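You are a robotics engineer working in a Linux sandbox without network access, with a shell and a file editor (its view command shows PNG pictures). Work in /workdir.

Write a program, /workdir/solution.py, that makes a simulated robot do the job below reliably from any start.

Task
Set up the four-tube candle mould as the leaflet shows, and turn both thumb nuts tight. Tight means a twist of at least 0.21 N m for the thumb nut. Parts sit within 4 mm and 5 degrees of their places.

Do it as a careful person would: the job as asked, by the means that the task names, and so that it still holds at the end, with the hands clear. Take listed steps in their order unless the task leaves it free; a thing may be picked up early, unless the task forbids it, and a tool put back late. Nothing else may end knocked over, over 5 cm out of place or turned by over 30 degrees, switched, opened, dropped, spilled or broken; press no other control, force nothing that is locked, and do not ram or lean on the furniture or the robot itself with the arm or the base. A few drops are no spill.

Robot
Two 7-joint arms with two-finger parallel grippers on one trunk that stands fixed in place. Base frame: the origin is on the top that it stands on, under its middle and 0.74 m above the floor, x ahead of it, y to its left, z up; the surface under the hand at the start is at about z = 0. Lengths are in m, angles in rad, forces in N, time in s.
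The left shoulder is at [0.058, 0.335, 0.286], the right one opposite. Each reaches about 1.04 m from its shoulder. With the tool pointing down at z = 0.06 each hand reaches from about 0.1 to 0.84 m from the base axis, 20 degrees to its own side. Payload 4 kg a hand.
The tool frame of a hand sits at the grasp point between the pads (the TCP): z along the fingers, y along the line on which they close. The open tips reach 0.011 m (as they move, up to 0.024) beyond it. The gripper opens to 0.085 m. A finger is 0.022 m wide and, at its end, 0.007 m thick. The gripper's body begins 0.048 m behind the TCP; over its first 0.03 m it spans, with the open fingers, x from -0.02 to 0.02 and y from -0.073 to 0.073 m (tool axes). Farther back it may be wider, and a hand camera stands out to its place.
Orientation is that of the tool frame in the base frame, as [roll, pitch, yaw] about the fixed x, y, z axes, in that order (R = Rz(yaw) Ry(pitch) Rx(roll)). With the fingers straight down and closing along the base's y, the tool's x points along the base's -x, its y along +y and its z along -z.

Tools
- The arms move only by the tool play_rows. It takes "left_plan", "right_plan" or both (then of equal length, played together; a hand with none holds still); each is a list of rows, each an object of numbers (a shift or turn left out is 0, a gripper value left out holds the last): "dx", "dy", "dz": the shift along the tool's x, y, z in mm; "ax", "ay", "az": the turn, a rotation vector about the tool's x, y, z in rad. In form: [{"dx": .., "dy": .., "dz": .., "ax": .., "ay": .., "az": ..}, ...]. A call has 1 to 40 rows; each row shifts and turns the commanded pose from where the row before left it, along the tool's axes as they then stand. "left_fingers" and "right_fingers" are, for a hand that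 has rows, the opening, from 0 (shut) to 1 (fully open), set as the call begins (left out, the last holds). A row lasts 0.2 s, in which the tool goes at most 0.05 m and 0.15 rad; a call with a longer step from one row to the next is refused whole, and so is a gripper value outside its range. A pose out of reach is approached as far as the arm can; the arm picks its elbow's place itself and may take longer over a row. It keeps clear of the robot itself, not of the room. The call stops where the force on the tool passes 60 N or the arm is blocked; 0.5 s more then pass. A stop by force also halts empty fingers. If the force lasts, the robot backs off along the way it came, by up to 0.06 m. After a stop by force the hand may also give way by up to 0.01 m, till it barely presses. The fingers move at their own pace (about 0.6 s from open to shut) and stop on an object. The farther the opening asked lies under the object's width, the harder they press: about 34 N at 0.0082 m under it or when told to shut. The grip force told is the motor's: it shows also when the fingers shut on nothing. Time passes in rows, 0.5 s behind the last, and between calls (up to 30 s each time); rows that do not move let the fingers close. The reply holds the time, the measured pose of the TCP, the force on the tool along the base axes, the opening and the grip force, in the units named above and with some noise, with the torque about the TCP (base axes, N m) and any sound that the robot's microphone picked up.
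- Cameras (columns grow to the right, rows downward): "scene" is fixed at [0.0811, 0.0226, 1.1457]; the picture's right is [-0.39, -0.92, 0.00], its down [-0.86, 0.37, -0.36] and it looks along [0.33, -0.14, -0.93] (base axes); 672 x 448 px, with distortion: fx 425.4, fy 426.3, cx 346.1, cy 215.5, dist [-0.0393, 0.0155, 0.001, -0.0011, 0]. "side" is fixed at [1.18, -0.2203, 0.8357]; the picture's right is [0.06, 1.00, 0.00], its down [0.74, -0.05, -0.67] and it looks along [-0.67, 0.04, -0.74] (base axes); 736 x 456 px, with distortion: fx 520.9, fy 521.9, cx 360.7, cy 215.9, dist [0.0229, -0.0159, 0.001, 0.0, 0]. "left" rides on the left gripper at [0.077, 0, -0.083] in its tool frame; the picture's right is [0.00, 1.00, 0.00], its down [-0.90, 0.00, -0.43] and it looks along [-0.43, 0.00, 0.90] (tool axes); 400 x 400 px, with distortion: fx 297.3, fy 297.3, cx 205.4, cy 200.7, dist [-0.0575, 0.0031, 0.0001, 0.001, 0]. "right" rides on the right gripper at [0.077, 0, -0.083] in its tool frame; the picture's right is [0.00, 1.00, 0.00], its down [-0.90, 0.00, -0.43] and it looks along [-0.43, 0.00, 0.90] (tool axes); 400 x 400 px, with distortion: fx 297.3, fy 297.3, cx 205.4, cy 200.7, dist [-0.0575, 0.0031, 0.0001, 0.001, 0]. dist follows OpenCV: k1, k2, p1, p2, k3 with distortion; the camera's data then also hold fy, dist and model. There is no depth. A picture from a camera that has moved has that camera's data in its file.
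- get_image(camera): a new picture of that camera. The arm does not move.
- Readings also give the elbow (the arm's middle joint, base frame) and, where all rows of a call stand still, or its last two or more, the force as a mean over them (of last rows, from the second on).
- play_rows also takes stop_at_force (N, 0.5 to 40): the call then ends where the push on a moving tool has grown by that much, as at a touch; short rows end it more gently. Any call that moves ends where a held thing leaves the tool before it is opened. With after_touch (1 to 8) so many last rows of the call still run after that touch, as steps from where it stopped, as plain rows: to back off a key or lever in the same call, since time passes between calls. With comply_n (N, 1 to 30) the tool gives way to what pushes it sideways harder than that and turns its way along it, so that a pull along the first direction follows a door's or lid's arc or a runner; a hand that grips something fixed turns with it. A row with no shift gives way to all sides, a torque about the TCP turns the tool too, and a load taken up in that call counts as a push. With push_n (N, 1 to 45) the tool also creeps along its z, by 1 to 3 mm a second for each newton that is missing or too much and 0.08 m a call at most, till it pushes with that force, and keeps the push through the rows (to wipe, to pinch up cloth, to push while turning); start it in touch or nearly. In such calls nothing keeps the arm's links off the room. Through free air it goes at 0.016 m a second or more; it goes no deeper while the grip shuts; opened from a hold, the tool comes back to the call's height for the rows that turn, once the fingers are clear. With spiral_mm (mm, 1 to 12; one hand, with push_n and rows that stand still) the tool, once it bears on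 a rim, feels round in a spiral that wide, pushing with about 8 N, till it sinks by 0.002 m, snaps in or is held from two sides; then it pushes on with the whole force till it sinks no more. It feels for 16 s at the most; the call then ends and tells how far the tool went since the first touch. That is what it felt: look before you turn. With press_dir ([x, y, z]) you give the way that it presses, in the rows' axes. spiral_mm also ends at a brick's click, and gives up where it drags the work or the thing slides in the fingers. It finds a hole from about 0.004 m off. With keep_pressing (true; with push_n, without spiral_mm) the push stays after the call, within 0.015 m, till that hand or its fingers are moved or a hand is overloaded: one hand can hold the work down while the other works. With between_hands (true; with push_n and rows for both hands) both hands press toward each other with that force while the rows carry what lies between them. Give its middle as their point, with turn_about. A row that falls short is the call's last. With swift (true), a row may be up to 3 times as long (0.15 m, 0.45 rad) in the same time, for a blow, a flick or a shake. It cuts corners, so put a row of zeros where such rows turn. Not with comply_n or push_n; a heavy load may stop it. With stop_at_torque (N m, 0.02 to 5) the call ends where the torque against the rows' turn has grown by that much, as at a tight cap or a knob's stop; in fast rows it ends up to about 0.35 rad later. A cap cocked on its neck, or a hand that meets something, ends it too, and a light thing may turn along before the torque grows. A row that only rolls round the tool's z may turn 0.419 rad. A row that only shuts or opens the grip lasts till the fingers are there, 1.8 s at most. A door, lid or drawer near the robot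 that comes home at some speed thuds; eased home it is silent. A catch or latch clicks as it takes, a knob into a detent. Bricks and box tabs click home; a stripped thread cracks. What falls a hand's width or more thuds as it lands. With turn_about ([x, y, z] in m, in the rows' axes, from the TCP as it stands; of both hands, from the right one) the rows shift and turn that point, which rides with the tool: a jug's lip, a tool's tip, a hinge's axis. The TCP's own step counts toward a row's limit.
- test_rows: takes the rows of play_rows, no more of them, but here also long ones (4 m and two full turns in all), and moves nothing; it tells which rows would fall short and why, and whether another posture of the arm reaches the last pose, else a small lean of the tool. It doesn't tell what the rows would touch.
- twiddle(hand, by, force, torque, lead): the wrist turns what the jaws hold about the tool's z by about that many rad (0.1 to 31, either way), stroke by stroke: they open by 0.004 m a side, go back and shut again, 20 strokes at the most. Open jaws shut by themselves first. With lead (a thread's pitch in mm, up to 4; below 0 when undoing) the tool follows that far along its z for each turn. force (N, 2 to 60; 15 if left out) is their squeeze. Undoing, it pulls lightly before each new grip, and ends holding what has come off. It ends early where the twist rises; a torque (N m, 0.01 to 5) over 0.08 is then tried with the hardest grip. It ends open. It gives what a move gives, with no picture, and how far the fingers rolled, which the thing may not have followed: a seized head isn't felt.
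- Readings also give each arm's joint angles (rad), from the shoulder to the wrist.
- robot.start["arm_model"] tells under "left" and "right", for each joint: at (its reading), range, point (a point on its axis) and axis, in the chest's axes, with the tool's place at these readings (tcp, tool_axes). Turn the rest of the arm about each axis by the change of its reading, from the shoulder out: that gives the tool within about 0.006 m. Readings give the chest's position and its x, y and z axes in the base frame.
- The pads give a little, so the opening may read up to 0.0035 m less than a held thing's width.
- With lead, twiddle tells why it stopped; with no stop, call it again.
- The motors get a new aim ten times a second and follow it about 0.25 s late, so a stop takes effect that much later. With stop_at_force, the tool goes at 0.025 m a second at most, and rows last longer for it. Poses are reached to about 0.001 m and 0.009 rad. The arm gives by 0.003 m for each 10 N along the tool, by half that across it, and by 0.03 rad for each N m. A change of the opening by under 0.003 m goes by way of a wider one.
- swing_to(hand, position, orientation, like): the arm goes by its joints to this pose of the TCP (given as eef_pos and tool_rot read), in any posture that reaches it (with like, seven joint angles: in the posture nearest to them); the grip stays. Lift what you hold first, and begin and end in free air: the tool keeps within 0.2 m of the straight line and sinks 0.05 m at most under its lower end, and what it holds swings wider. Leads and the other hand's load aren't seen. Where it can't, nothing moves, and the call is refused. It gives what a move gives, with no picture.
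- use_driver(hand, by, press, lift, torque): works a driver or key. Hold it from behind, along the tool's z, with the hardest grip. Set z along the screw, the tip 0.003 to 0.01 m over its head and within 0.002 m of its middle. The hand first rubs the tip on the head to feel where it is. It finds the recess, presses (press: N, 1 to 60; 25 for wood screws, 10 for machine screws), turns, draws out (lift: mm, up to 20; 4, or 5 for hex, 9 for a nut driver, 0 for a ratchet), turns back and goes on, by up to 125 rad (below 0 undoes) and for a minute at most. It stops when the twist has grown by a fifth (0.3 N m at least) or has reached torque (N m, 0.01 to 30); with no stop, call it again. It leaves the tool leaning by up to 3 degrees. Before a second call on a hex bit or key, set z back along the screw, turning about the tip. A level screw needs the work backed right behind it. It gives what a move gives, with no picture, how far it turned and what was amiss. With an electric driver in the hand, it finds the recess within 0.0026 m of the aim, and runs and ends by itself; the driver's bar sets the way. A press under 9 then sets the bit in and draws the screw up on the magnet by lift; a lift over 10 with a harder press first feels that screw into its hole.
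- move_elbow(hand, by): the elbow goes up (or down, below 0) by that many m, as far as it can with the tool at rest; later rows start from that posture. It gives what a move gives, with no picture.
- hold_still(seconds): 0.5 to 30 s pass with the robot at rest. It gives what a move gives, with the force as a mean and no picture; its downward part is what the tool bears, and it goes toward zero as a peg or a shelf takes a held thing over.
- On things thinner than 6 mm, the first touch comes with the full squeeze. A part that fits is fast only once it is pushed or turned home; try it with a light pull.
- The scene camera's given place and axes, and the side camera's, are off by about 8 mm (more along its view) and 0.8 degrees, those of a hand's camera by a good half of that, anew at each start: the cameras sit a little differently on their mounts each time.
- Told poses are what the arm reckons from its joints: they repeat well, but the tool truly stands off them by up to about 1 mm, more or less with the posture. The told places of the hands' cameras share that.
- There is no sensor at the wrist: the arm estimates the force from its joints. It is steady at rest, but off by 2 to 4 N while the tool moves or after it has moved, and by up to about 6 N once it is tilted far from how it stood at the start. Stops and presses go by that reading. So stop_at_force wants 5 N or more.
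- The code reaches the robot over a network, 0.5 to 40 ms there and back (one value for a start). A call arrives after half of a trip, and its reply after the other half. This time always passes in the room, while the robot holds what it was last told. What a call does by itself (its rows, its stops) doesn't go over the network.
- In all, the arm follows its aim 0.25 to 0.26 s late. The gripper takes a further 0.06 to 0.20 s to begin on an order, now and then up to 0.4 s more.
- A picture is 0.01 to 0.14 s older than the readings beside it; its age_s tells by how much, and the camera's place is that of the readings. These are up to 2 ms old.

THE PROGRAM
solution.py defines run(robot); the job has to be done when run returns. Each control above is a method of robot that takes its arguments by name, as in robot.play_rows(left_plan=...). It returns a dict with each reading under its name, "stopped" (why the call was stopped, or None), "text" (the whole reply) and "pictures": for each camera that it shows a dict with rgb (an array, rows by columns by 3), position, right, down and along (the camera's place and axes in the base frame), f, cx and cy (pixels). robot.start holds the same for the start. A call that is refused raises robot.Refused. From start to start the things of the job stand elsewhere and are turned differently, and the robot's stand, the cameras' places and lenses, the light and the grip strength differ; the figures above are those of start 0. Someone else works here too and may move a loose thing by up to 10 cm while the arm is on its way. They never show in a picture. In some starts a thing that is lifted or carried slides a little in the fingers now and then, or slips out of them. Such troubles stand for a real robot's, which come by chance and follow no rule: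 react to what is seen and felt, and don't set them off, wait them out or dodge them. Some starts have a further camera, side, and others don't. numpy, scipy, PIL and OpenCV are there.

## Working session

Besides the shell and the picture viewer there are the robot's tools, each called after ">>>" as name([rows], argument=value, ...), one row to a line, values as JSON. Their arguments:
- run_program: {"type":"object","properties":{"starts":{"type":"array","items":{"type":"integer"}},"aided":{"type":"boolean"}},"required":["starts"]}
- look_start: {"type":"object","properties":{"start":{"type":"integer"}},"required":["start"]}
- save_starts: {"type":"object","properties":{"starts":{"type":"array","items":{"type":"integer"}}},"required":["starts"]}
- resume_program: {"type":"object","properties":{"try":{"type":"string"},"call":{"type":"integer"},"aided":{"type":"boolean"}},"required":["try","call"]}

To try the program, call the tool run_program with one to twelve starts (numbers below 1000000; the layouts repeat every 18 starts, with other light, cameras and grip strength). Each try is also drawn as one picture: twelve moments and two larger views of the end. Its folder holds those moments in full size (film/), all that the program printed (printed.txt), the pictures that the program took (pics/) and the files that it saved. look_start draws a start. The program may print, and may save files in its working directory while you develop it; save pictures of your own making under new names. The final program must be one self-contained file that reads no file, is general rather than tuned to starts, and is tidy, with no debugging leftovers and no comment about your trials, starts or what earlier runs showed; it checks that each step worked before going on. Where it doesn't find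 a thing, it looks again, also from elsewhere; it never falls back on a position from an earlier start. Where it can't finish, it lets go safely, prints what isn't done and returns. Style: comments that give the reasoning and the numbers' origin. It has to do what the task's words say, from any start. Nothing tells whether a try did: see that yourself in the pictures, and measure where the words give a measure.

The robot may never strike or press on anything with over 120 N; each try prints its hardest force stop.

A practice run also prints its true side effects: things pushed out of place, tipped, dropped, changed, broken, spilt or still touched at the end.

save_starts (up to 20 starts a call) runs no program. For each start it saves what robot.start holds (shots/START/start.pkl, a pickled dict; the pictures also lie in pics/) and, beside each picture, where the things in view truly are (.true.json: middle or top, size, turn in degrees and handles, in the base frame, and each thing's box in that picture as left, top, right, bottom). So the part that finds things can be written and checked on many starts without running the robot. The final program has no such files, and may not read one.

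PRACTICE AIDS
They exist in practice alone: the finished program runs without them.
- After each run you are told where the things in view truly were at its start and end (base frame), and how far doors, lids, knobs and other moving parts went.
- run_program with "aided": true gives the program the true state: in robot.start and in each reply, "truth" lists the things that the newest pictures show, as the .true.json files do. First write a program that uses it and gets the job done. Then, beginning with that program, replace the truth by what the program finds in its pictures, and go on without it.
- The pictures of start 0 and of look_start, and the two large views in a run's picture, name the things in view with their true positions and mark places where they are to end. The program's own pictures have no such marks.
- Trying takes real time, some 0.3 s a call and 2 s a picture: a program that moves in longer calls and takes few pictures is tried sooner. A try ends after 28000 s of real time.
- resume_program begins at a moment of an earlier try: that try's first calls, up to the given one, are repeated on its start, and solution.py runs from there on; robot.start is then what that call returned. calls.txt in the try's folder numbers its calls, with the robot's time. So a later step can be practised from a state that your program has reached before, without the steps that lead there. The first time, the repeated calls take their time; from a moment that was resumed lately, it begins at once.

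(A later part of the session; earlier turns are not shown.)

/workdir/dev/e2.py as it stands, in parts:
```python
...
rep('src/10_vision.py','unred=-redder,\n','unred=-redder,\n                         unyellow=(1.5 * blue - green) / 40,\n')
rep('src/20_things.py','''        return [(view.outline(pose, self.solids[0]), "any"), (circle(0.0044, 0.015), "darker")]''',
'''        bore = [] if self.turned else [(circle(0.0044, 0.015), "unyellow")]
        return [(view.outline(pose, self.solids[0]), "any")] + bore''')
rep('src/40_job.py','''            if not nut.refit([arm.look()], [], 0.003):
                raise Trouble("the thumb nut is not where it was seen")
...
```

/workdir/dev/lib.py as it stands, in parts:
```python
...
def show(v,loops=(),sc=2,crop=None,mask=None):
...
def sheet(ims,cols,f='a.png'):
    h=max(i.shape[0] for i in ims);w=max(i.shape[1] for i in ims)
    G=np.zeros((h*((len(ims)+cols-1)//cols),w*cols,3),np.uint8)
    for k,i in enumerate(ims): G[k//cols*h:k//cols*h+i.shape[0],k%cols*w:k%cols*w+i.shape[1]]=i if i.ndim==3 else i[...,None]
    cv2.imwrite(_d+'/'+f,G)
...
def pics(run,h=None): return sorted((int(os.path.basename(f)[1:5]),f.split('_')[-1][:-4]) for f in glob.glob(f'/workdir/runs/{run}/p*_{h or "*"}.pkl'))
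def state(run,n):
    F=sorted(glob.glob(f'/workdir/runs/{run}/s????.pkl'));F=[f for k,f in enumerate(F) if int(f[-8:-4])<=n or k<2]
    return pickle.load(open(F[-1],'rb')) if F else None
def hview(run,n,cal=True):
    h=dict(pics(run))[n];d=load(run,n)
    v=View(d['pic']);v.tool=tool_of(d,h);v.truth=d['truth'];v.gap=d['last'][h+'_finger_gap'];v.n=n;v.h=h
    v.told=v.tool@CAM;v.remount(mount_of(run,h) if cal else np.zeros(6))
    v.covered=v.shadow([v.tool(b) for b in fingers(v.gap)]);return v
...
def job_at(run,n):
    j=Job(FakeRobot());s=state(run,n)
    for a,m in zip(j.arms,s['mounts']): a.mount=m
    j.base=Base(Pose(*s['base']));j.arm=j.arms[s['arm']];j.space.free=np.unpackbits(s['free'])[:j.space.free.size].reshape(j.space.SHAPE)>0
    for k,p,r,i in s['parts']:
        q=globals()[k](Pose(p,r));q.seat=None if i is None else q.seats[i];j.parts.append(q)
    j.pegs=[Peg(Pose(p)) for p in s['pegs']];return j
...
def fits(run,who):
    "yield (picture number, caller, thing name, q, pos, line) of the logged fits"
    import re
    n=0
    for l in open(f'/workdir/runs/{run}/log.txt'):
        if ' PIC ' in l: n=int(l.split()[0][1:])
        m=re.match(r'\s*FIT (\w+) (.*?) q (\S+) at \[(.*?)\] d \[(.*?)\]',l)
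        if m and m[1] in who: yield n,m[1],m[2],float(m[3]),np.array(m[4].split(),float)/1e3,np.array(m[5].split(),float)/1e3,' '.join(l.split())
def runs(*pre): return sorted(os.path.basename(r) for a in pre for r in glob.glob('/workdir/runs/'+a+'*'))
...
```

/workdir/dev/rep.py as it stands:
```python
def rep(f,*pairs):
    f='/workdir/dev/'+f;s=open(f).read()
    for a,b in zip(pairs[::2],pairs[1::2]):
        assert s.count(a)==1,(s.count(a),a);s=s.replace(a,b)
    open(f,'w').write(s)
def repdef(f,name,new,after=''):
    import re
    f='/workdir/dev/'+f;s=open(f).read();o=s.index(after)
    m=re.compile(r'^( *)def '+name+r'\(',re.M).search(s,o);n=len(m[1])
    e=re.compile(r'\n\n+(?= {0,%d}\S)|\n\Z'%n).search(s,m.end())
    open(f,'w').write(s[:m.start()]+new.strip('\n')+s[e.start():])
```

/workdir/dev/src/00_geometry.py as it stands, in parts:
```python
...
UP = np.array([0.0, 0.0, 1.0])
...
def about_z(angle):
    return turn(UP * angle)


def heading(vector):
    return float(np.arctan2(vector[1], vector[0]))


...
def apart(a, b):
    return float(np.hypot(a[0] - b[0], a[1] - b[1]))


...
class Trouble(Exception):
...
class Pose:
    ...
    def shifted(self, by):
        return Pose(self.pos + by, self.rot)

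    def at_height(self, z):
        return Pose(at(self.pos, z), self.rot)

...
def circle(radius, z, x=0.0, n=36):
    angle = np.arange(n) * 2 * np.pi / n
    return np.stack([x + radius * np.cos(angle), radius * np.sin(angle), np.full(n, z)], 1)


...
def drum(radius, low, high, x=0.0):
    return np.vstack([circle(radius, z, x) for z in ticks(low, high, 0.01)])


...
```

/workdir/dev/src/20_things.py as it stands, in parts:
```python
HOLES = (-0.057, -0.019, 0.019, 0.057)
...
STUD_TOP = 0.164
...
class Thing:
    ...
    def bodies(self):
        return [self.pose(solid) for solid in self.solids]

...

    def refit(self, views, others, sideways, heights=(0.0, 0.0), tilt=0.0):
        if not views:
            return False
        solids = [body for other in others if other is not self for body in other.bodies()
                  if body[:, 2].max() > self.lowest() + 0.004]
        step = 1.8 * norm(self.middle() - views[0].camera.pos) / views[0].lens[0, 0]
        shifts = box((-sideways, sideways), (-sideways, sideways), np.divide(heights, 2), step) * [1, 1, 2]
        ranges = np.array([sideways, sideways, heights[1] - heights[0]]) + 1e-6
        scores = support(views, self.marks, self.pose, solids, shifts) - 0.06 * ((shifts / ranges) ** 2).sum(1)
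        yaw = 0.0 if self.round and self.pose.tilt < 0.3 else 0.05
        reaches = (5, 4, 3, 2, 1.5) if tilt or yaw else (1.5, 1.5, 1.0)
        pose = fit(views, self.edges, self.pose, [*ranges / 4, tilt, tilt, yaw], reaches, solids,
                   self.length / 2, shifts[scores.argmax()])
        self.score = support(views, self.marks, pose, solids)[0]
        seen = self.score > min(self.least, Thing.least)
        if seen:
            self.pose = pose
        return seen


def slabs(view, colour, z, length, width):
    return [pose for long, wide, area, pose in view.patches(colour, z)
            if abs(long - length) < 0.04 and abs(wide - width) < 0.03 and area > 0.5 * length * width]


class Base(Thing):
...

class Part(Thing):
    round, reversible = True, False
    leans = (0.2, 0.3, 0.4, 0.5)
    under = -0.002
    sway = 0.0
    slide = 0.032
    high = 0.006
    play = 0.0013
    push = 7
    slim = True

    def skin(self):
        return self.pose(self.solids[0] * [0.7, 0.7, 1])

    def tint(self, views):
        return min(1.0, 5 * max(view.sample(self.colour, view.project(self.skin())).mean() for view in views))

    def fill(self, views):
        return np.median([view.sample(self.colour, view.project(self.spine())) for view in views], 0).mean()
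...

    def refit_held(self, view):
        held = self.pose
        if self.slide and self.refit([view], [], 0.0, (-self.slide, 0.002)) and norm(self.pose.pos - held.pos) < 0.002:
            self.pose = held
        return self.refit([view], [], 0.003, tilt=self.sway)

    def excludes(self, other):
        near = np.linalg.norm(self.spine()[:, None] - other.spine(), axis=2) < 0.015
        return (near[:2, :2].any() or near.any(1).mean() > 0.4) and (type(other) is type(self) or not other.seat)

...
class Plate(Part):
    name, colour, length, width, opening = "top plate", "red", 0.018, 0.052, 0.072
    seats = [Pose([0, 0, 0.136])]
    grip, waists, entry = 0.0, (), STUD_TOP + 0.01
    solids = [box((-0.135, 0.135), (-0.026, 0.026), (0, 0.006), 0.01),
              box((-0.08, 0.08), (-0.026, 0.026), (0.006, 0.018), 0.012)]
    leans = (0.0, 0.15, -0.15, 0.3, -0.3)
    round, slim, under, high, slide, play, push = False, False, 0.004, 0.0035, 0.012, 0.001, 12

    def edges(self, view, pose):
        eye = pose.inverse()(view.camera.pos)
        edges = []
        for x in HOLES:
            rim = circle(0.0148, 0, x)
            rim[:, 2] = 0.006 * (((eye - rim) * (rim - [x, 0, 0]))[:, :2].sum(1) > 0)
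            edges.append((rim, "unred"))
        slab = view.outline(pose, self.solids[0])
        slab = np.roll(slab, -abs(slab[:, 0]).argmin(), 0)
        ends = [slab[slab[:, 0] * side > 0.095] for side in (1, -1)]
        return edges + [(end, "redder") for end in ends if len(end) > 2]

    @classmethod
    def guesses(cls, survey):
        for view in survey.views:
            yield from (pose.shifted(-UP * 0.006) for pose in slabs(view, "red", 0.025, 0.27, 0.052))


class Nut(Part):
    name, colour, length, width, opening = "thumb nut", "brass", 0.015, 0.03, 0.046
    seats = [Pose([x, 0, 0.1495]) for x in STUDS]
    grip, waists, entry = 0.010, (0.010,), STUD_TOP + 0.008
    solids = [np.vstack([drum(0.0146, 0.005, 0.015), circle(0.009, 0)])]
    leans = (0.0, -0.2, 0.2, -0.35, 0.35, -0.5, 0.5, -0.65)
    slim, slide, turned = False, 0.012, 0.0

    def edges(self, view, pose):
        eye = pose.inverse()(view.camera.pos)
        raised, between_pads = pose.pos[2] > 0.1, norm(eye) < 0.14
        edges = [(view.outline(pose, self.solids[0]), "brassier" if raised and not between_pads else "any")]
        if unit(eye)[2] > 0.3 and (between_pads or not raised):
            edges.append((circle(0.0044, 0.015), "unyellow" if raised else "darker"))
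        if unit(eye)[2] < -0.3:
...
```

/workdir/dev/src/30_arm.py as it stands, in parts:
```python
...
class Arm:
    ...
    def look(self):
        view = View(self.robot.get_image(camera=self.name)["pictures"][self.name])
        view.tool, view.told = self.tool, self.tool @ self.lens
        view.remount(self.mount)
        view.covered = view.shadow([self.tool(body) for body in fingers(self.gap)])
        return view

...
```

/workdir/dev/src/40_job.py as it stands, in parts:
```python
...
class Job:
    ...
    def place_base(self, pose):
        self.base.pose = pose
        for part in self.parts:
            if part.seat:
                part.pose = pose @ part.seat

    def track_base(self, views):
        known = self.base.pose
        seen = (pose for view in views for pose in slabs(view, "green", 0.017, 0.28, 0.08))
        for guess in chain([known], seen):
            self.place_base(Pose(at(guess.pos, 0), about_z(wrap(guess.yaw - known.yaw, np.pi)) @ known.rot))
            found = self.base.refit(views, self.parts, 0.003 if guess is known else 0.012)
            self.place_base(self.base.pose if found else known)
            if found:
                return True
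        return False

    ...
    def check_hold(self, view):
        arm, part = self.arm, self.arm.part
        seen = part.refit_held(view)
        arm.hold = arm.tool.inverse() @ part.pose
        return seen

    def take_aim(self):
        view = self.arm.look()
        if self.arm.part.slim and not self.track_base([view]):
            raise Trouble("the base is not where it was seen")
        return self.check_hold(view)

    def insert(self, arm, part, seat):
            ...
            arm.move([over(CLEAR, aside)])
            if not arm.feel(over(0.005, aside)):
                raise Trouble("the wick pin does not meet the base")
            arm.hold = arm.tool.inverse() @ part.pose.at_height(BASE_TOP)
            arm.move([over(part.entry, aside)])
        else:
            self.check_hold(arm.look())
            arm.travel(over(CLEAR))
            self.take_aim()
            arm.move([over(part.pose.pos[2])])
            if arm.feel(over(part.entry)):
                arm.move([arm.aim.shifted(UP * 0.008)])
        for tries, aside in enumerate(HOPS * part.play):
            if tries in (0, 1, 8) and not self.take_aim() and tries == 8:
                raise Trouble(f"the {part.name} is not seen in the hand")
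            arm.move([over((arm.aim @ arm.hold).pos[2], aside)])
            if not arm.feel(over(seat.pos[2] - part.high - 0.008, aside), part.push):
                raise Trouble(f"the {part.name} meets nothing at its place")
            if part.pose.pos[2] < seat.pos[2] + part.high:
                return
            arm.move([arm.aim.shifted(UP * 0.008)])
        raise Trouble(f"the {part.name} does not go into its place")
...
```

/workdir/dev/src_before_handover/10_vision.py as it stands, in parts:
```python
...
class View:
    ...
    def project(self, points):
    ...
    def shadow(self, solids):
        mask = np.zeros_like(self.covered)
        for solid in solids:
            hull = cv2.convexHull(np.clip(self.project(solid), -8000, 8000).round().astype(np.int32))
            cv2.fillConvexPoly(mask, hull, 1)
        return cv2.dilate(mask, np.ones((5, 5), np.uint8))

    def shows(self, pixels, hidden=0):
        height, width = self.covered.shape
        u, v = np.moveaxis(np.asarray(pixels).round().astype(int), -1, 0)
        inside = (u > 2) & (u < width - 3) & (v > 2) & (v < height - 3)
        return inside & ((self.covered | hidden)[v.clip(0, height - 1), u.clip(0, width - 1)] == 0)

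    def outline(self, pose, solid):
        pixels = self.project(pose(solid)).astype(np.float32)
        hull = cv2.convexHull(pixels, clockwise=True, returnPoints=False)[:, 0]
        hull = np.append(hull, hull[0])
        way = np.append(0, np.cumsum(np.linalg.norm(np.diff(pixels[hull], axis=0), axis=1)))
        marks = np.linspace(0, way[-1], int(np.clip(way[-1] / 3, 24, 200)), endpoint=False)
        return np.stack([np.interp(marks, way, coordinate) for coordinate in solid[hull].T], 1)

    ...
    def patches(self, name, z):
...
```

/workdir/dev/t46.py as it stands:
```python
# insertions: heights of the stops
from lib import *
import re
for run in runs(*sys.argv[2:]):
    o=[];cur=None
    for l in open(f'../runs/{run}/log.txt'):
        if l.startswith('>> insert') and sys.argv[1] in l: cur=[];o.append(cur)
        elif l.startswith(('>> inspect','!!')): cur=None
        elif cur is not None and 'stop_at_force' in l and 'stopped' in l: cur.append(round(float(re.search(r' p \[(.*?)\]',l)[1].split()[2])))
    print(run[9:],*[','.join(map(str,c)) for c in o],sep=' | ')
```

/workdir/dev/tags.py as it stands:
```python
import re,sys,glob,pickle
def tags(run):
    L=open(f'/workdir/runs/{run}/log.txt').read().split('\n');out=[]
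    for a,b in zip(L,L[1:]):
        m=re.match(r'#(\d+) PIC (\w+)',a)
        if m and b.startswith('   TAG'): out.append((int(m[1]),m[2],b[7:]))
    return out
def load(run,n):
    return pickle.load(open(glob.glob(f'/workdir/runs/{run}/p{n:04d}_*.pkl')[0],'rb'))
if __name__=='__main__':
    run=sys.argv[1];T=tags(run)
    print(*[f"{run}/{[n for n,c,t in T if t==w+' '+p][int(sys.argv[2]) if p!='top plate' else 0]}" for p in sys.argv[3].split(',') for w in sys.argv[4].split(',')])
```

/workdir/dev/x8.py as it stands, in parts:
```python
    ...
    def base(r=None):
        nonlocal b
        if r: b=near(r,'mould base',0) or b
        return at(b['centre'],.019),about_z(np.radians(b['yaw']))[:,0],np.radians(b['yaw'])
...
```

View /workdir/dev/a.png

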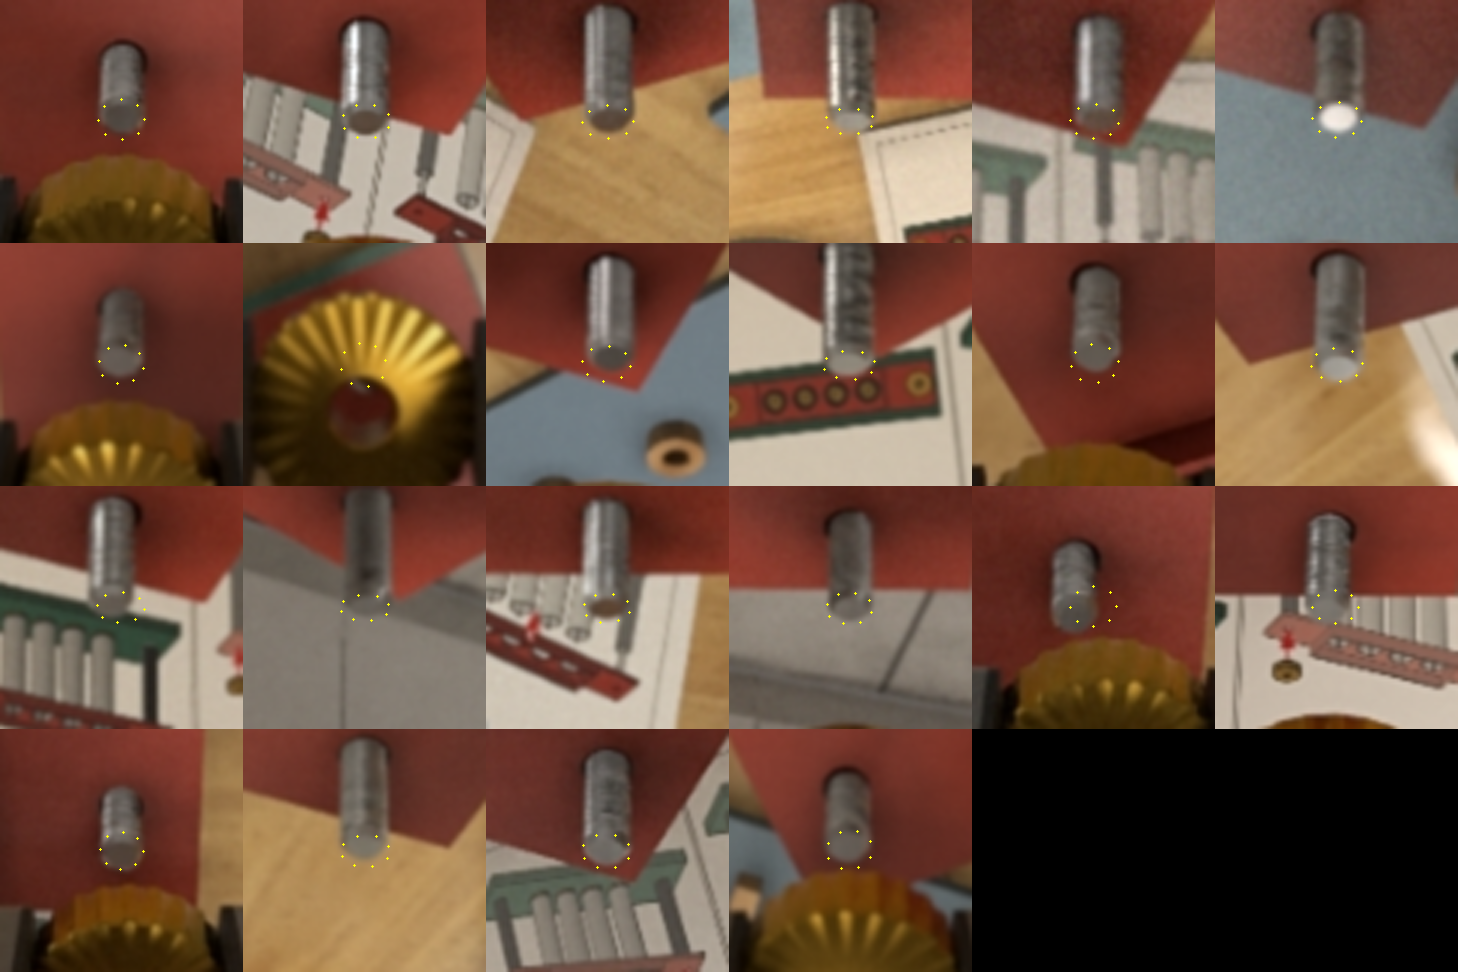

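```bash
cd /workdir/dev; export OMP_NUM_THREADS=1; python3 - <<'E'
from rep import *
rep('src/20_things.py',
'def refit(self, views, others, sideways, heights=(0.0, 0.0), tilt=0.0):','def refit(self, views, others, sideways, heights=(0.0, 0.0), tilt=0.0, yaw=0.05):',
'yaw = 0.0 if self.round and self.pose.tilt < 0.3 else 0.05','yaw = 0.0 if self.round and self.pose.tilt < 0.3 else yaw',
'    slim = True\n','    target = None\n',
'''class Part(Thing):
''','''class Mouths(Thing):
    solids = [circle(0.012, 0.143, x) for x in HOLES]

    def edges(self, view, pose):
        return [(mouth, "darker") for mouth in self.solids]


class Stud(Thing):
    solids = [np.vstack([drum(0.004, 0.142, STUD_TOP - 0.001), circle(0.003, STUD_TOP)])]

    def edges(self, view, pose):
        return [(view.outline(pose, self.solids[0]), "any")]


class Part(Thing):
''',
'    round, slim, under, high, slide, play, push = False, False, 0.004, 0.0035, 0.012, 0.001, 12\n',
'''    round, target, under, high, play, push = False, Mouths, 0.004, 0.0035, 0.0008, 12

    def refit_held(self, view):
        return self.refit([view], [], 0.003, (-0.012, 0.002), yaw=0.0)

    def silhouette(self, view):
        return cv2.dilate((view.maps["red"] > 0.5).astype(np.uint8), np.ones((5, 5), np.uint8))
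''',
'    slim, slide, turned = False, 0.012, 0.0','    target, slide, turned = Stud, 0.012, 0.0',
'''    def excludes(self, other):''','''    def silhouette(self, view):
        return view.shadow(self.bodies())

    def excludes(self, other):''')
repdef('src/40_job.py','take_aim','''
    def take_aim(self, seat):
        view, part = self.arm.look(), self.arm.part
        if not part.target and not self.track_base([view]):
            raise Trouble("the base is not where it was seen")
        seen = self.check_hold(view)
        if part.target:
            expected = (self.base.pose @ seat).at_height(0)
            target = part.target(expected)
            view.covered |= part.silhouette(view)
            if target.refit([view], [], 0.004, yaw=0.0):
                self.place_base(self.base.pose.shifted(target.pose.pos - expected.pos))
        return seen
''')
rep('src/40_job.py','            self.take_aim()\n','            self.take_aim(seat)\n','not self.take_aim() and','not self.take_aim(seat) and')
rep('src/20_things.py','class Mouths(Thing):\n','class Mouths(Thing):\n    name = "tube mouths"\n','class Stud(Thing):\n','class Stud(Thing):\n    name = "stud"\n')
E
cat > t54.py <<'E'
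from lib import *
ims=[];K=globals()[sys.argv[1]]
for run in runs(*sys.argv[2:]):
    F=[f for f in fits(run,('refit_held',)) if f[2]==K.name]
    N=sorted({f[0]:f[4] for f in F}.items());o=[];k=0
    for n,p in N:
        j=job_at(run,n);s=min((j.base.pose@s for s in K.seats),key=lambda s:apart(s.pos,p)).at_height(0)
        if apart(s.pos,p)<.006:
            v=hview(run,n);q=K(Pose(p,about_z(heading(v.tool.rot[:,1])+np.pi/2)));q.refit_held(v);t=K.target(s);v.covered|=q.silhouette(v)
            ok=t.refit([v],[],.004,yaw=0.);o.append('z%.0f h%.2f q%.2f %s'%(p[2]*1e3,q.score,t.score,np.round((t.pose.pos-s.pos)[:2]*1e3,1) if ok else ''))
            if (ok or K is Plate) and k<2:
                k+=1;L=np.vstack([t.pose(e) for e,_ in t.edges(v,t.pose)]);L=L[v.shows(v.project(L))]
                ims.append(show(v,[L],3,(v.project(s(UP*.155)),40)) if K is Nut else show(v,[L],1)[40:,140:270])
    print(run[9:],' | '.join(o[:7]))
sheet(ims,6 if K is Nut else 11)
E
python3 t54.py Nut 022; cp a.png b.png; python3 t54.py Plate 022
```

```text
300 z195 h0.70 q0.86 [0.2 0.5] | z172 h0.66 q0.94 [-0.  -0.1] | z194 h0.82 q0.68 [ 0.2 -0.5] | z172 h0.71 q0.84 [-0.3 -0.6]
301 z195 h0.82 q0.87 [0.3 0.3] | z172 h0.80 q0.88 [0.5 0.5] | z194 h0.56 q0.74 [-0.2 -0.8] | z172 h0.65 q0.74 [-0.  -0.8] | z171 h0.66 q0.75 [ 0.2 -0.7]
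302 z195 h0.81 q0.86 [ 0.8 -0.3] | z172 h0.80 q0.84 [ 0.9 -0. ] | z195 h0.71 q0.78 [ 0.3 -0.8] | z171 h0.67 q0.81 [ 0.7 -0.8]
303 z194 h0.64 q0.91 [ 0.7 -0.3] | z171 h0.76 q0.77 [-0.2  0.2] | z195 h0.73 q0.00  | z172 h0.60 q0.00 
304 z195 h0.90 q0.94 [0.5 1.2] | z172 h0.82 q0.87 [0.7 1.8] | z171 h0.75 q0.88 [0.6 1.5] | z195 h0.63 q0.79 [-0.1 -0. ] | z172 h0.80 q0.77 [-0.3 -0.3]
305 z195 h0.83 q0.94 [ 1.5 -0.4] | z172 h0.78 q0.91 [ 1.  -0.1] | z195 h0.88 q0.85 [-1.1 -0.2] | z172 h0.90 q0.85 [-0.5 -0.2] | z171 h0.65 q0.86 [-0.5 -0.1]
306 z195 h0.77 q0.78 [-1.   1.4] | z172 h0.63 q0.80 [-0.6  1.4] | z172 h0.64 q0.76 [-0.7  1.2] | z195 h0.62 q0.79 [-0.6 -0.1] | z171 h0.63 q0.85 [-0.5 -0.3]
307 z195 h0.73 q0.72 [-0.3 -0.3] | z172 h0.70 q0.77 [-0.3 -0.3] | z195 h0.87 q0.83 [-0.   0.3] | z172 h0.84 q0.79 [0.2 0.3]
308 z195 h0.73 q0.92 [-3.8  1. ] | z171 h0.70 q0.94 [-4.1  0.6] | z174 h0.69 q0.90 [-4.1  0.5] | z195 h0.96 q0.71 [-1.8  0. ] | z172 h0.74 q0.85 [-1.7  0.1] | z171 h0.77 q0.79 [-1.3  0.7]
309 
310 z195 h0.82 q0.80 [-0.8 -0.9] | z171 h0.78 q0.85 [-0.7 -0.2] | z195 h0.77 q0.86 [ 0.7 -0. ] | z172 h0.87 q0.87 [0.9 0.1]
311 z196 h0.79 q0.92 [-0.1 -0.2] | z171 h0.68 q0.90 [ 0.2 -0.5] | z191 h0.60 q0.85 [ 1.3 -0.5] | z171 h0.54 q0.86 [0.5 0.1] | z168 h0.46 q0.86 [0.5 0.1]
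300 z203 h0.84 q0.85 [-0.1 -1. ] | z173 h0.83 q0.89 [ 0.3 -0.6]
301 z204 h0.85 q0.87 [-0.5  0.6] | z174 h0.86 q0.82 [-0.3  0.6]
302 z203 h0.83 q0.87 [0.6 0.2] | z174 h0.82 q0.84 [0.6 0.5]
303 z203 h0.86 q0.82 [-0.1 -0. ] | z173 h0.83 q0.80 [ 0.4 -0.1] | z148 h0.78 q0.71 [0.1 0. ] | z202 h0.86 q0.82 [-0.5  0.1] | z202 h0.86 q0.82 [-0.4  0. ] | z174 h0.80 q0.80 [-0.2 -0.2]
304 z204 h0.84 q0.86 [-0.4  0.4] | z174 h0.85 q0.89 [-0.5  0.1]
305 z204 h0.82 q0.86 [0.4 0.2] | z174 h0.81 q0.94 [-0.4  0.7]
306 z203 h0.78 q0.86 [-1.2 -0.6] | z174 h0.83 q0.86 [-1.4  0.1] | z148 h0.80 q0.91 [-1.3  0.1]Traceback (most recent call last):
  File "/workdir/dev/t54.py", line 9, in <module>
    v=hview(run,n);q=K(Pose(p,about_z(heading(v.tool.rot[:,1])+np.pi/2)));q.refit_held(v);t=K.target(s);v.covered|=q.silhouette(v)
  File "/workdir/dev/lib.py", line 34, in hview
    v.told=v.tool@CAM;v.remount(mount_of(run,h) if cal else np.zeros(6))
                                ~~~~~~~~^^^^^^^
  File "/workdir/dev/lib.py", line 43, in mount_of
    b=Base(slabs(V[0],'green',.017,.28,.08)[0].at_height(0));m=np.zeros(6);S=b.bodies()[1:]
           ~~~~~~~~~~~~~~~~~~~~~~~~~~~~~~~~^^^
IndexError: list index out of range
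```

View /workdir/dev/a.png

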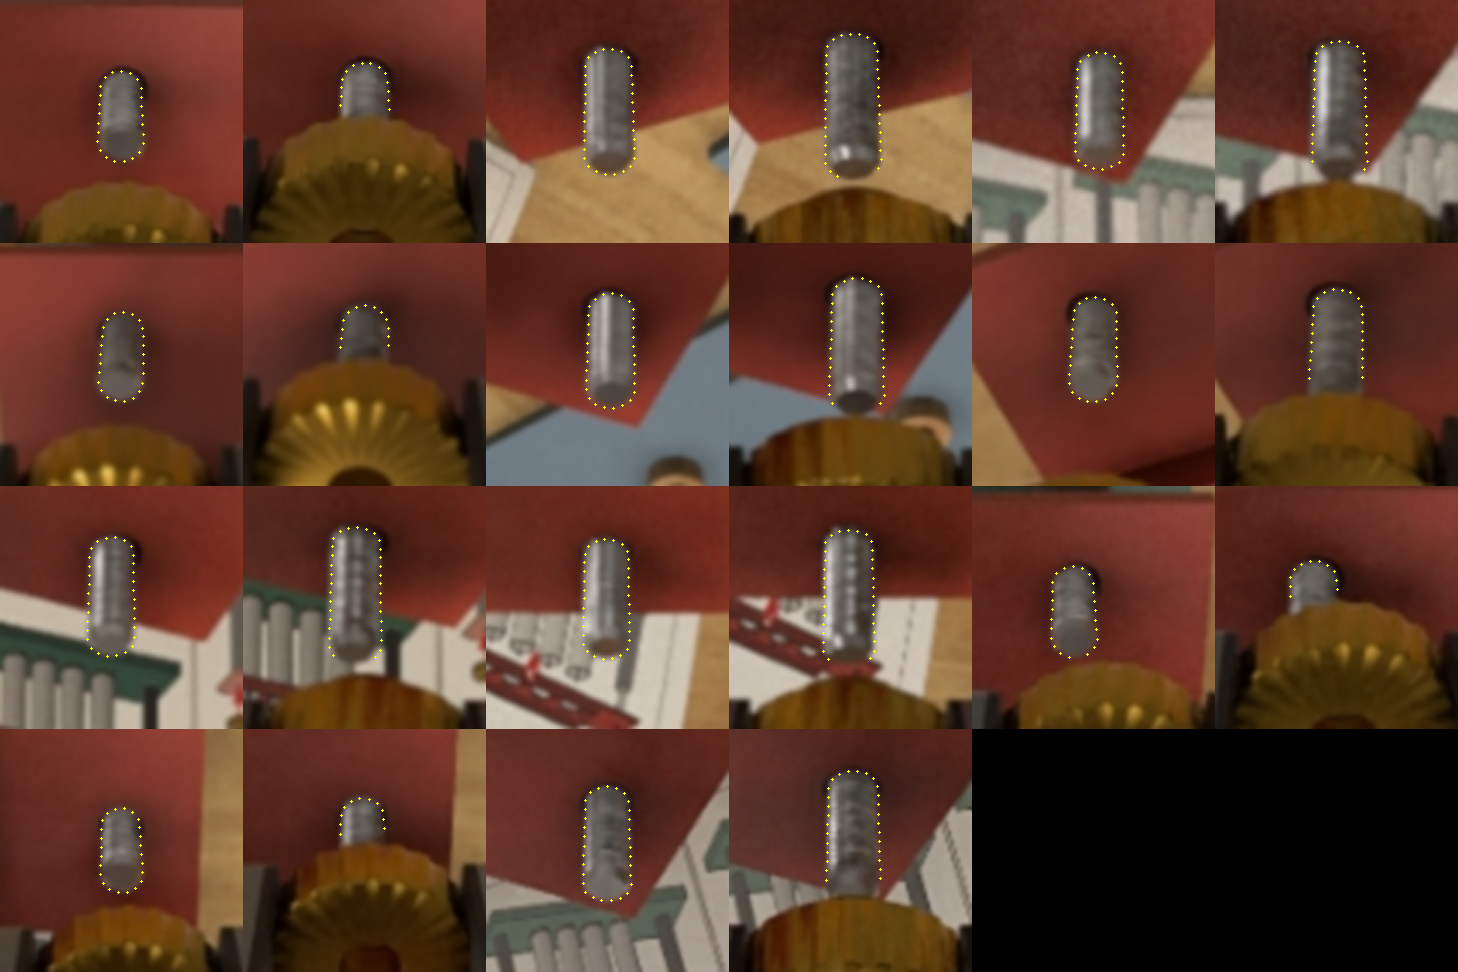

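View /workdir/dev/b.png

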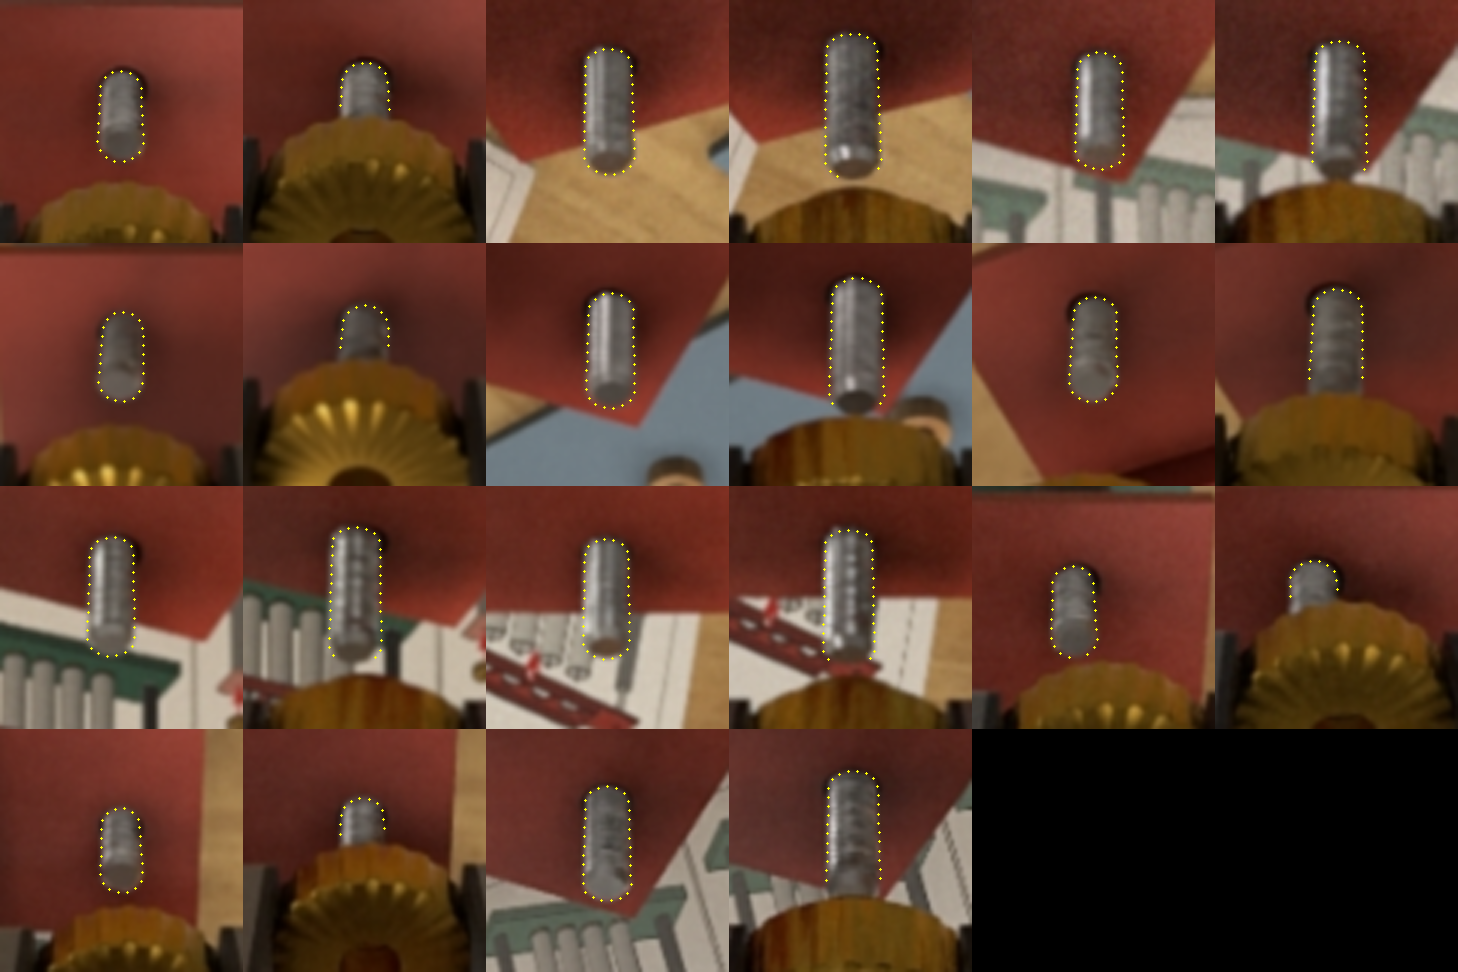

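```bash
cd /workdir/dev; export OMP_NUM_THREADS=1; python3 - <<'E'
from rep import *
rep('lib.py',"b=Base(slabs(V[0],'green',.017,.28,.08)[0].at_height(0))","b=Base((slabs(V[0],'green',.017,.28,.08) or [Pose(*state(run,0)['base'])])[0].at_height(0))")
rep('src/40_job.py','[], 0.004, yaw=0.0','[], 0.006, yaw=0.0')
E
python3 t54.py Plate 022 | tail -5; cp a.png b.png; ./sg 022_start307 0 40 110 | grep -v "^#"; python3 - <<'E'
from lib import *
run='022_start307';ims=[]
for h in('left','right'):
    v=hview(run,pics(run,h)[0][0]);ims+=[show(v,[],1),(v.maps['green']*255).astype(np.uint8)];print([np.round(p[:3],3) for p in v.patches('green',.017) if p[0]>.1])
sheet(ims,4)
E
```

```text
307 z204 h0.78 q0.82 [-0.4 -0.4] | z174 h0.86 q0.82 [-0.6 -0.4]
308 z203 h0.85 q0.78 [-1.2 -0.6] | z174 h0.80 q0.93 [-1.6 -0.6] | z171 h0.81 q0.92 [-1.9 -0.7] | z170 h0.82 q0.95 [-1.7 -0.9] | z204 h0.86 q0.79 [-1.3 -0.7] | z174 h0.81 q0.96 [-1.5 -0.8] | z170 h0.80 q0.91 [-1.4 -0.9]
309 
310 z203 h0.87 q0.82 [-0.1 -1. ] | z174 h0.88 q0.81 [ 0.3 -1.2] | z147 h0.73 q0.86 [-0.4 -0.5]
311 z203 h0.86 q0.73 [-0.3 -0.8] | z173 h0.87 q0.94 [-0.5 -0.9]
>> calibrate left
<< calibrate cpu 0.8 (array([-0.6, -4.4, -5.8, -2.7, -0.8, -3.1]), err [0.1 -0.3 0.] ttilt 0.0 dyaw -0.23, )
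>> calibrate right
<< calibrate cpu 1.0 (array([-6.1, -1.4, 8.4, -5.7, 2.6, -4.1]), err [0.3 -0.8 0.] ttilt 0.0 dyaw -0.28, )
>> hints 
<< hints cpu 0.0 [[0.34, 0.15, 0.02], [0.72, -0.25, 0.02], [0.22, 0.33, 0.02]]
>> survey [0.339 0.152 0.015]
[array([0.31, 0.08, 0.02])]
[array([0.12, 0.  , 0.  ]), array([0.32, 0.08, 0.02])]
```

View /workdir/dev/a.png

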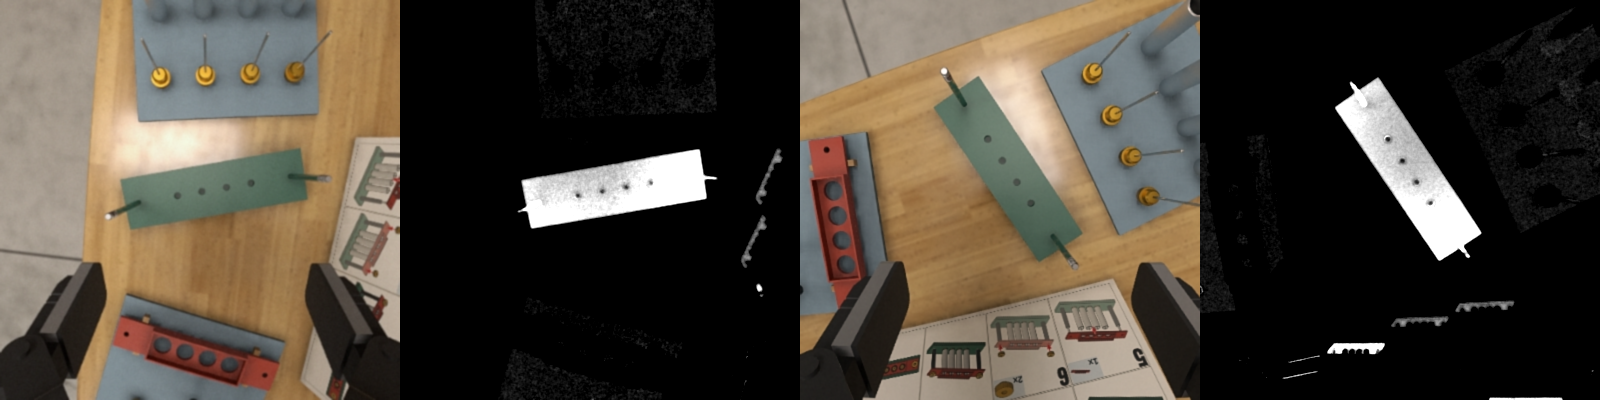

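View /workdir/dev/b.png

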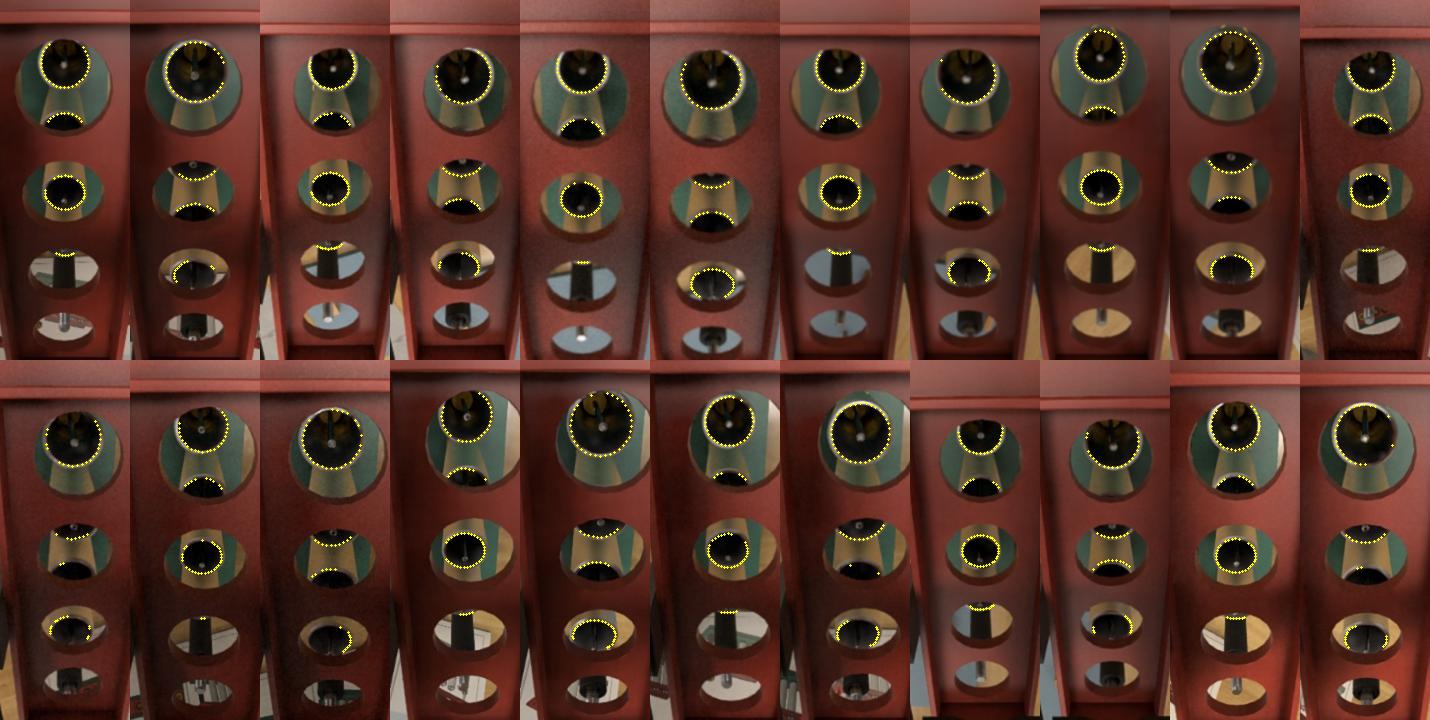

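```bash
cd /workdir/dev; export OMP_NUM_THREADS=1; python3 - <<'E'
from rep import *
rep('src/20_things.py','if abs(long - length) < 0.04 and','if -0.04 < long - length < 0.07 and')
rep('src/40_job.py','0.003 if guess is known else 0.012','0.003 if guess is known else 0.02')
E
for r in 300 301 302 303 304 305 306 307 308 309 310 311; do echo "$r: $(sort ../runs/022_start$r/printed.txt | uniq -c | sed 's/  */ /g; s/Looking again: the //' | grep -v 'mould is set' | tr '\n' ';' | cut -c1-420)"; done; python3 t46.py pin 022;  python3 t46.py tube 022; python3 t46.py spacer 022
```

```text
300: 
301: 
302:  1 Looking again: it is not clear how the thumb nut lies.;
303:  1 thumb nut is not between the fingers.; 1 top plate does not sit in its place.;
304:  1 tube is not between the fingers.;
305:  1 tube is not between the fingers.;
306:  2 wick pin is not between the fingers.;
307:  1 thumb nut is not between the fingers.; 1 wick pin is not between the fingers.;
308:  1 Looking again: it is not clear how the thumb nut lies.; 1 spacer sleeve cannot be taken as it lies.; 1 spacer sleeve does not go into its place.; 3 top plate does not go into its place.; 1 top plate does not sit in its place.; 3 tube does not go into its place.; 2 tube does not sit in its place.; 1 wick pin is not between the fingers.;
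309:  1 tube is not between the fingers.; 1 Not done: 1 x tube not in place, 2 x spacer sleeve not in place, 1 x top plate not in place, 2 x thumb nut not in place, 2 x thumb nut not tight.; 1 Stopped: no tube is to be seen.; 1 Trying once more: no tube is to be seen.;
310: 
311:  1 thumb nut is not between the fingers.;
300 | 149,139 | 149,140 | 148,138 | 150,140
301 | 147,137 | 147,137 | 147,137 | 148,138
302 | 149,139 | 147,137 | 149,139 | 149,138
303 | 149,138 | 149,139 | 147,137 | 148,138
304 | 148,138 | 147,137 | 147,138 | 147,137
305 | 149,139 | 150,140 | 173,163 | 148,138
306 | 147,137 | 146,136 |  | 149,140 | 153,143
307 | 150,140 | 149,139 | 149,139 | 148,138
308 | 149,139 |  | 149,139 | 147,146,136 | 145,136
309 | 151,141 | 151,141 | 151,141 | 152,142
310 | 148,138 | 147,137 | 147,137 | 148,138
311 | 148,138 | 149,140 | 149,139 | 150,140
300 | 130 | 129 | 129 | 129
301 | 128 | 128 | 127 | 129
302 | 129 | 129 | 128 | 129
303 | 129 | 128 | 128 | 129
304 | 129 | 133 | 129 | 129
305 | 130 |  | 130 | 129 | 127
306 | 129 | 128 | 128 | 126
307 | 129 | 132 | 128 | 133
308 | 130 | 131 | 246,247,246,247,246,246,246,246,247,246,247,246,246,246,246,246,246,247,247 | 248,248,248,248,248,248,248,248,248,248,248,248,248,248,248,248,248,248,248 | 249,248,248,248,248,248,248,248,248,248,248,248,248,248,252,252,252,252,252 | 128 | 129
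309 | 130 | 131 | 128
310 | 129 | 129 | 129 | 127
311 | 129 | 129 | 127 | 128
300 | 124 | 125
301 | 124 | 124
302 | 124 | 124
303 | 124 | 124
304 | 128 | 124
305 | 123 | 125
306 | 124 | 156,136
307 | 124 | 124
308 | 123 | 266,266,266,244,241,233,238,243,250,249,245,244,244,244,214,222,228,238 | 124
309
310 | 124 | 124
311 | 124 | 124
```

```bash
cd /workdir/dev; export OMP_NUM_THREADS=1; f=../runs/022_start308/log.txt; grep -a -n -e "TROUBLE install" $f | cut -c1-90; n=$(grep -a -n "TROUBLE insert the spacer" $f | head -1 | cut -d: -f1); sed -n "$((n-95)),$((n+75))p" $f | grep -a -e FIT -e ">>" -e "<<" -e "!!" -e "^      spacer" | grep -v "FIT confirm" | sed 's/  */ /g' | cut -c1-140
```

```text
142:!! TROUBLE install the wick pin is not between the fingers
485:!! TROUBLE install the tube does not sit in its place
655:!! TROUBLE install the tube does not go into its place
829:!! TROUBLE install the tube does not go into its place
986:!! TROUBLE install the tube does not go into its place
1118:!! TROUBLE install the tube does not sit in its place
1351:!! TROUBLE install the spacer sleeve does not go into its place
1392:!! TROUBLE install the spacer sleeve cannot be taken as it lies
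1552:!! TROUBLE install the top plate does not go into its place
1691:!! TROUBLE install the top plate does not go into its place
2052:!! TROUBLE install the top plate does not go into its place
2371:!! TROUBLE install the top plate does not sit in its place
2468:!! TROUBLE install it is not clear how the thumb nut lies
<< install cpu 0.8 
>> install spacer sleeve 
>> plan spacer sleeve 
<< plan cpu 0.3 ('right', 'pick tilt 0.20 yaw -0.79 h 0.106')
>> fetch right spacer sleeve 
 FIT fetch spacer sleeve q 0.98 at [159. 190.8 6.5] d [-1.4 1.4 0. ] tilt 0.0 err [ 0. 0.8 -3. ] ttilt 0.0
 FIT fetch spacer sleeve q 0.97 at [157.9 191.4 6.5] d [-1.2 0.6 0. ] tilt 0.0 err [-1.1 1.4 -3. ] ttilt 0.0
>> insert right spacer sleeve 
 FIT refit_held spacer sleeve q 0.95 at [157.7 191.1 197.1] d [-0. -0. 1.7] tilt 0.1 err [-1.3 1. -1.4] ttilt 0.0
 FIT refit_held spacer sleeve q 0.99 at [157.9 190.4 195.5] d [ 0.2 -0.7 0.1] tilt 2.6 err [-3.1 2.1 -3.1] ttilt 0.0
 FIT track_base mould base q 0.95 at [449.4 1.1 -0. ] d [ 0.6 -0.4 -0. ] tilt 0.0 err [ 2.4 -1.9 -0. ] ttilt 0.0 dyaw -0.34
 FIT refit_held spacer sleeve q 0.97 at [363.7 -80.1 194.3] d [-0. 0. -0.] tilt 0.3 err [-2.6 -4.1 -3.2] ttilt 2.0
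 FIT refit_held spacer sleeve q 0.97 at [363.4 -80.1 194.3] d [-0.3 0. -0. ] tilt 0.1 err [-2.6 -4. -3.2] ttilt 2.0
 FIT track_base mould base q 0.95 at [449.1 1.6 -0. ] d [-0.3 0.5 -0. ] tilt 0.0 err [ 2.1 -1.4 -0. ] ttilt 0.0 dyaw -0.30
 FIT refit_held spacer sleeve q 0.98 at [364.2 -80. 171.2] d [-0. 0. -0.] tilt 0.1 err [-2.7 -3.9 -2.3] ttilt 2.0
 FIT refit_held spacer sleeve q 0.98 at [364.2 -80. 171.2] d [-0.1 0. 0. ] tilt 0.2 err [-2.7 -3.8 -2.3] ttilt 2.0
 FIT track_base mould base q 0.95 at [448.9 1.4 0. ] d [-0.1 -0.2 0. ] tilt 0.0 err [ 1.9 -1.6 0. ] ttilt 0.0 dyaw -0.31
 FIT refit_held spacer sleeve q 0.96 at [364.1 -80. 169.4] d [-0. 0. 0.] tilt 0.1 err [-1.8 -3.9 -3.1] ttilt 3.0
 FIT refit_held spacer sleeve q 0.97 at [363.4 -80.7 169.4] d [-0.7 -0.8 0. ] tilt 0.9 err [-2. -4.1 -3.1] ttilt 3.0
 FIT track_base mould base q 0.94 at [449.5 1. 0. ] d [ 0.6 -0.4 0. ] tilt 0.0 err [ 1.5 -1. 0. ] ttilt 0.0 dyaw 0.24
 FIT refit_held spacer sleeve q 0.70 at [365.5 -81.5 145. ] d [-0. 0. -0.] tilt 0.5 err [-1.3 -3.1 -3.5] ttilt 6.0
 FIT refit_held spacer sleeve q 0.94 at [361.8 -83.8 145.1] d [-3.6 -2.2 0.1] tilt 3.2 err [-2.4 -3.9 -3.5] ttilt 6.0
!! TROUBLE insert the spacer sleeve does not go into its place
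!! TROUBLE install the spacer sleeve does not go into its place
>> recover spacer sleeve 
>> let_go
>> set_down 
 FIT refit_held spacer sleeve q 0.87 at [333.1 38.3 195.8] d [ 0. -0. 0.3] tilt 0.3 err [-0.2 -3.6 -2.7] ttilt 3.0
 FIT refit_held spacer sleeve q 0.98 at [333.1 36. 195.5] d [-0. -2.2 0. ] tilt 1.3 err [-0.3 -4.7 -3.1] ttilt 3.0
>> survey [0.333 0.038 0.056]
 FIT track_base mould base q 0.95 at [450.8 -0. 0. ] d [ 1.3 -1. 0. ] tilt 0.0 err [ 2.8 -1. 0. ] ttilt 0.0 dyaw 0.47
<< survey cpu 1.9 
 spacer sleeve [335. 39. 0.] tilt 0 q 0.96 err [ 2. -1.5 -0.5] ttilt 0.0
 spacer sleeve [397. -41. 18.] tilt 90 q 0.54 err [104.8 -40.5 -40.9] ttilt 0.0
>> install spacer sleeve 
>> plan spacer sleeve 
!! TROUBLE plan the spacer sleeve cannot be taken as it lies
!! TROUBLE install the spacer sleeve cannot be taken as it lies
>> recover spacer sleeve 
>> let_go
>> survey [0.438 0.001 0.018]
 FIT track_base mould base q 0.95 at [449.9 0.2 0. ] d [-1. 0.2 0. ] tilt 0.0 err [ 1.9 -0.8 0. ] ttilt 0.0 dyaw 0.44
<< survey cpu 1.8 
 spacer sleeve [334. 40. 0.] tilt 0 q 0.92 err [ 0.5 -1.3 -0.5] ttilt 0.0
>> install spacer sleeve 
>> plan spacer sleeve 
<< plan cpu 0.4 ('right', 'pick tilt 0.20 yaw 1.18 h 0.106')
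>> fetch right spacer sleeve 
 FIT fetch spacer sleeve q 0.96 at [334.2 40.1 -0. ] d [ 0.7 0.4 -0. ] tilt 0.0 err [ 1.2 -0.9 -0.5] ttilt 0.0
 FIT fetch spacer sleeve q 0.98 at [333.7 40.3 -0. ] d [-0.5 0.2 -0. ] tilt 0.0 err [ 0.7 -0.7 -0.5] ttilt 0.0
```

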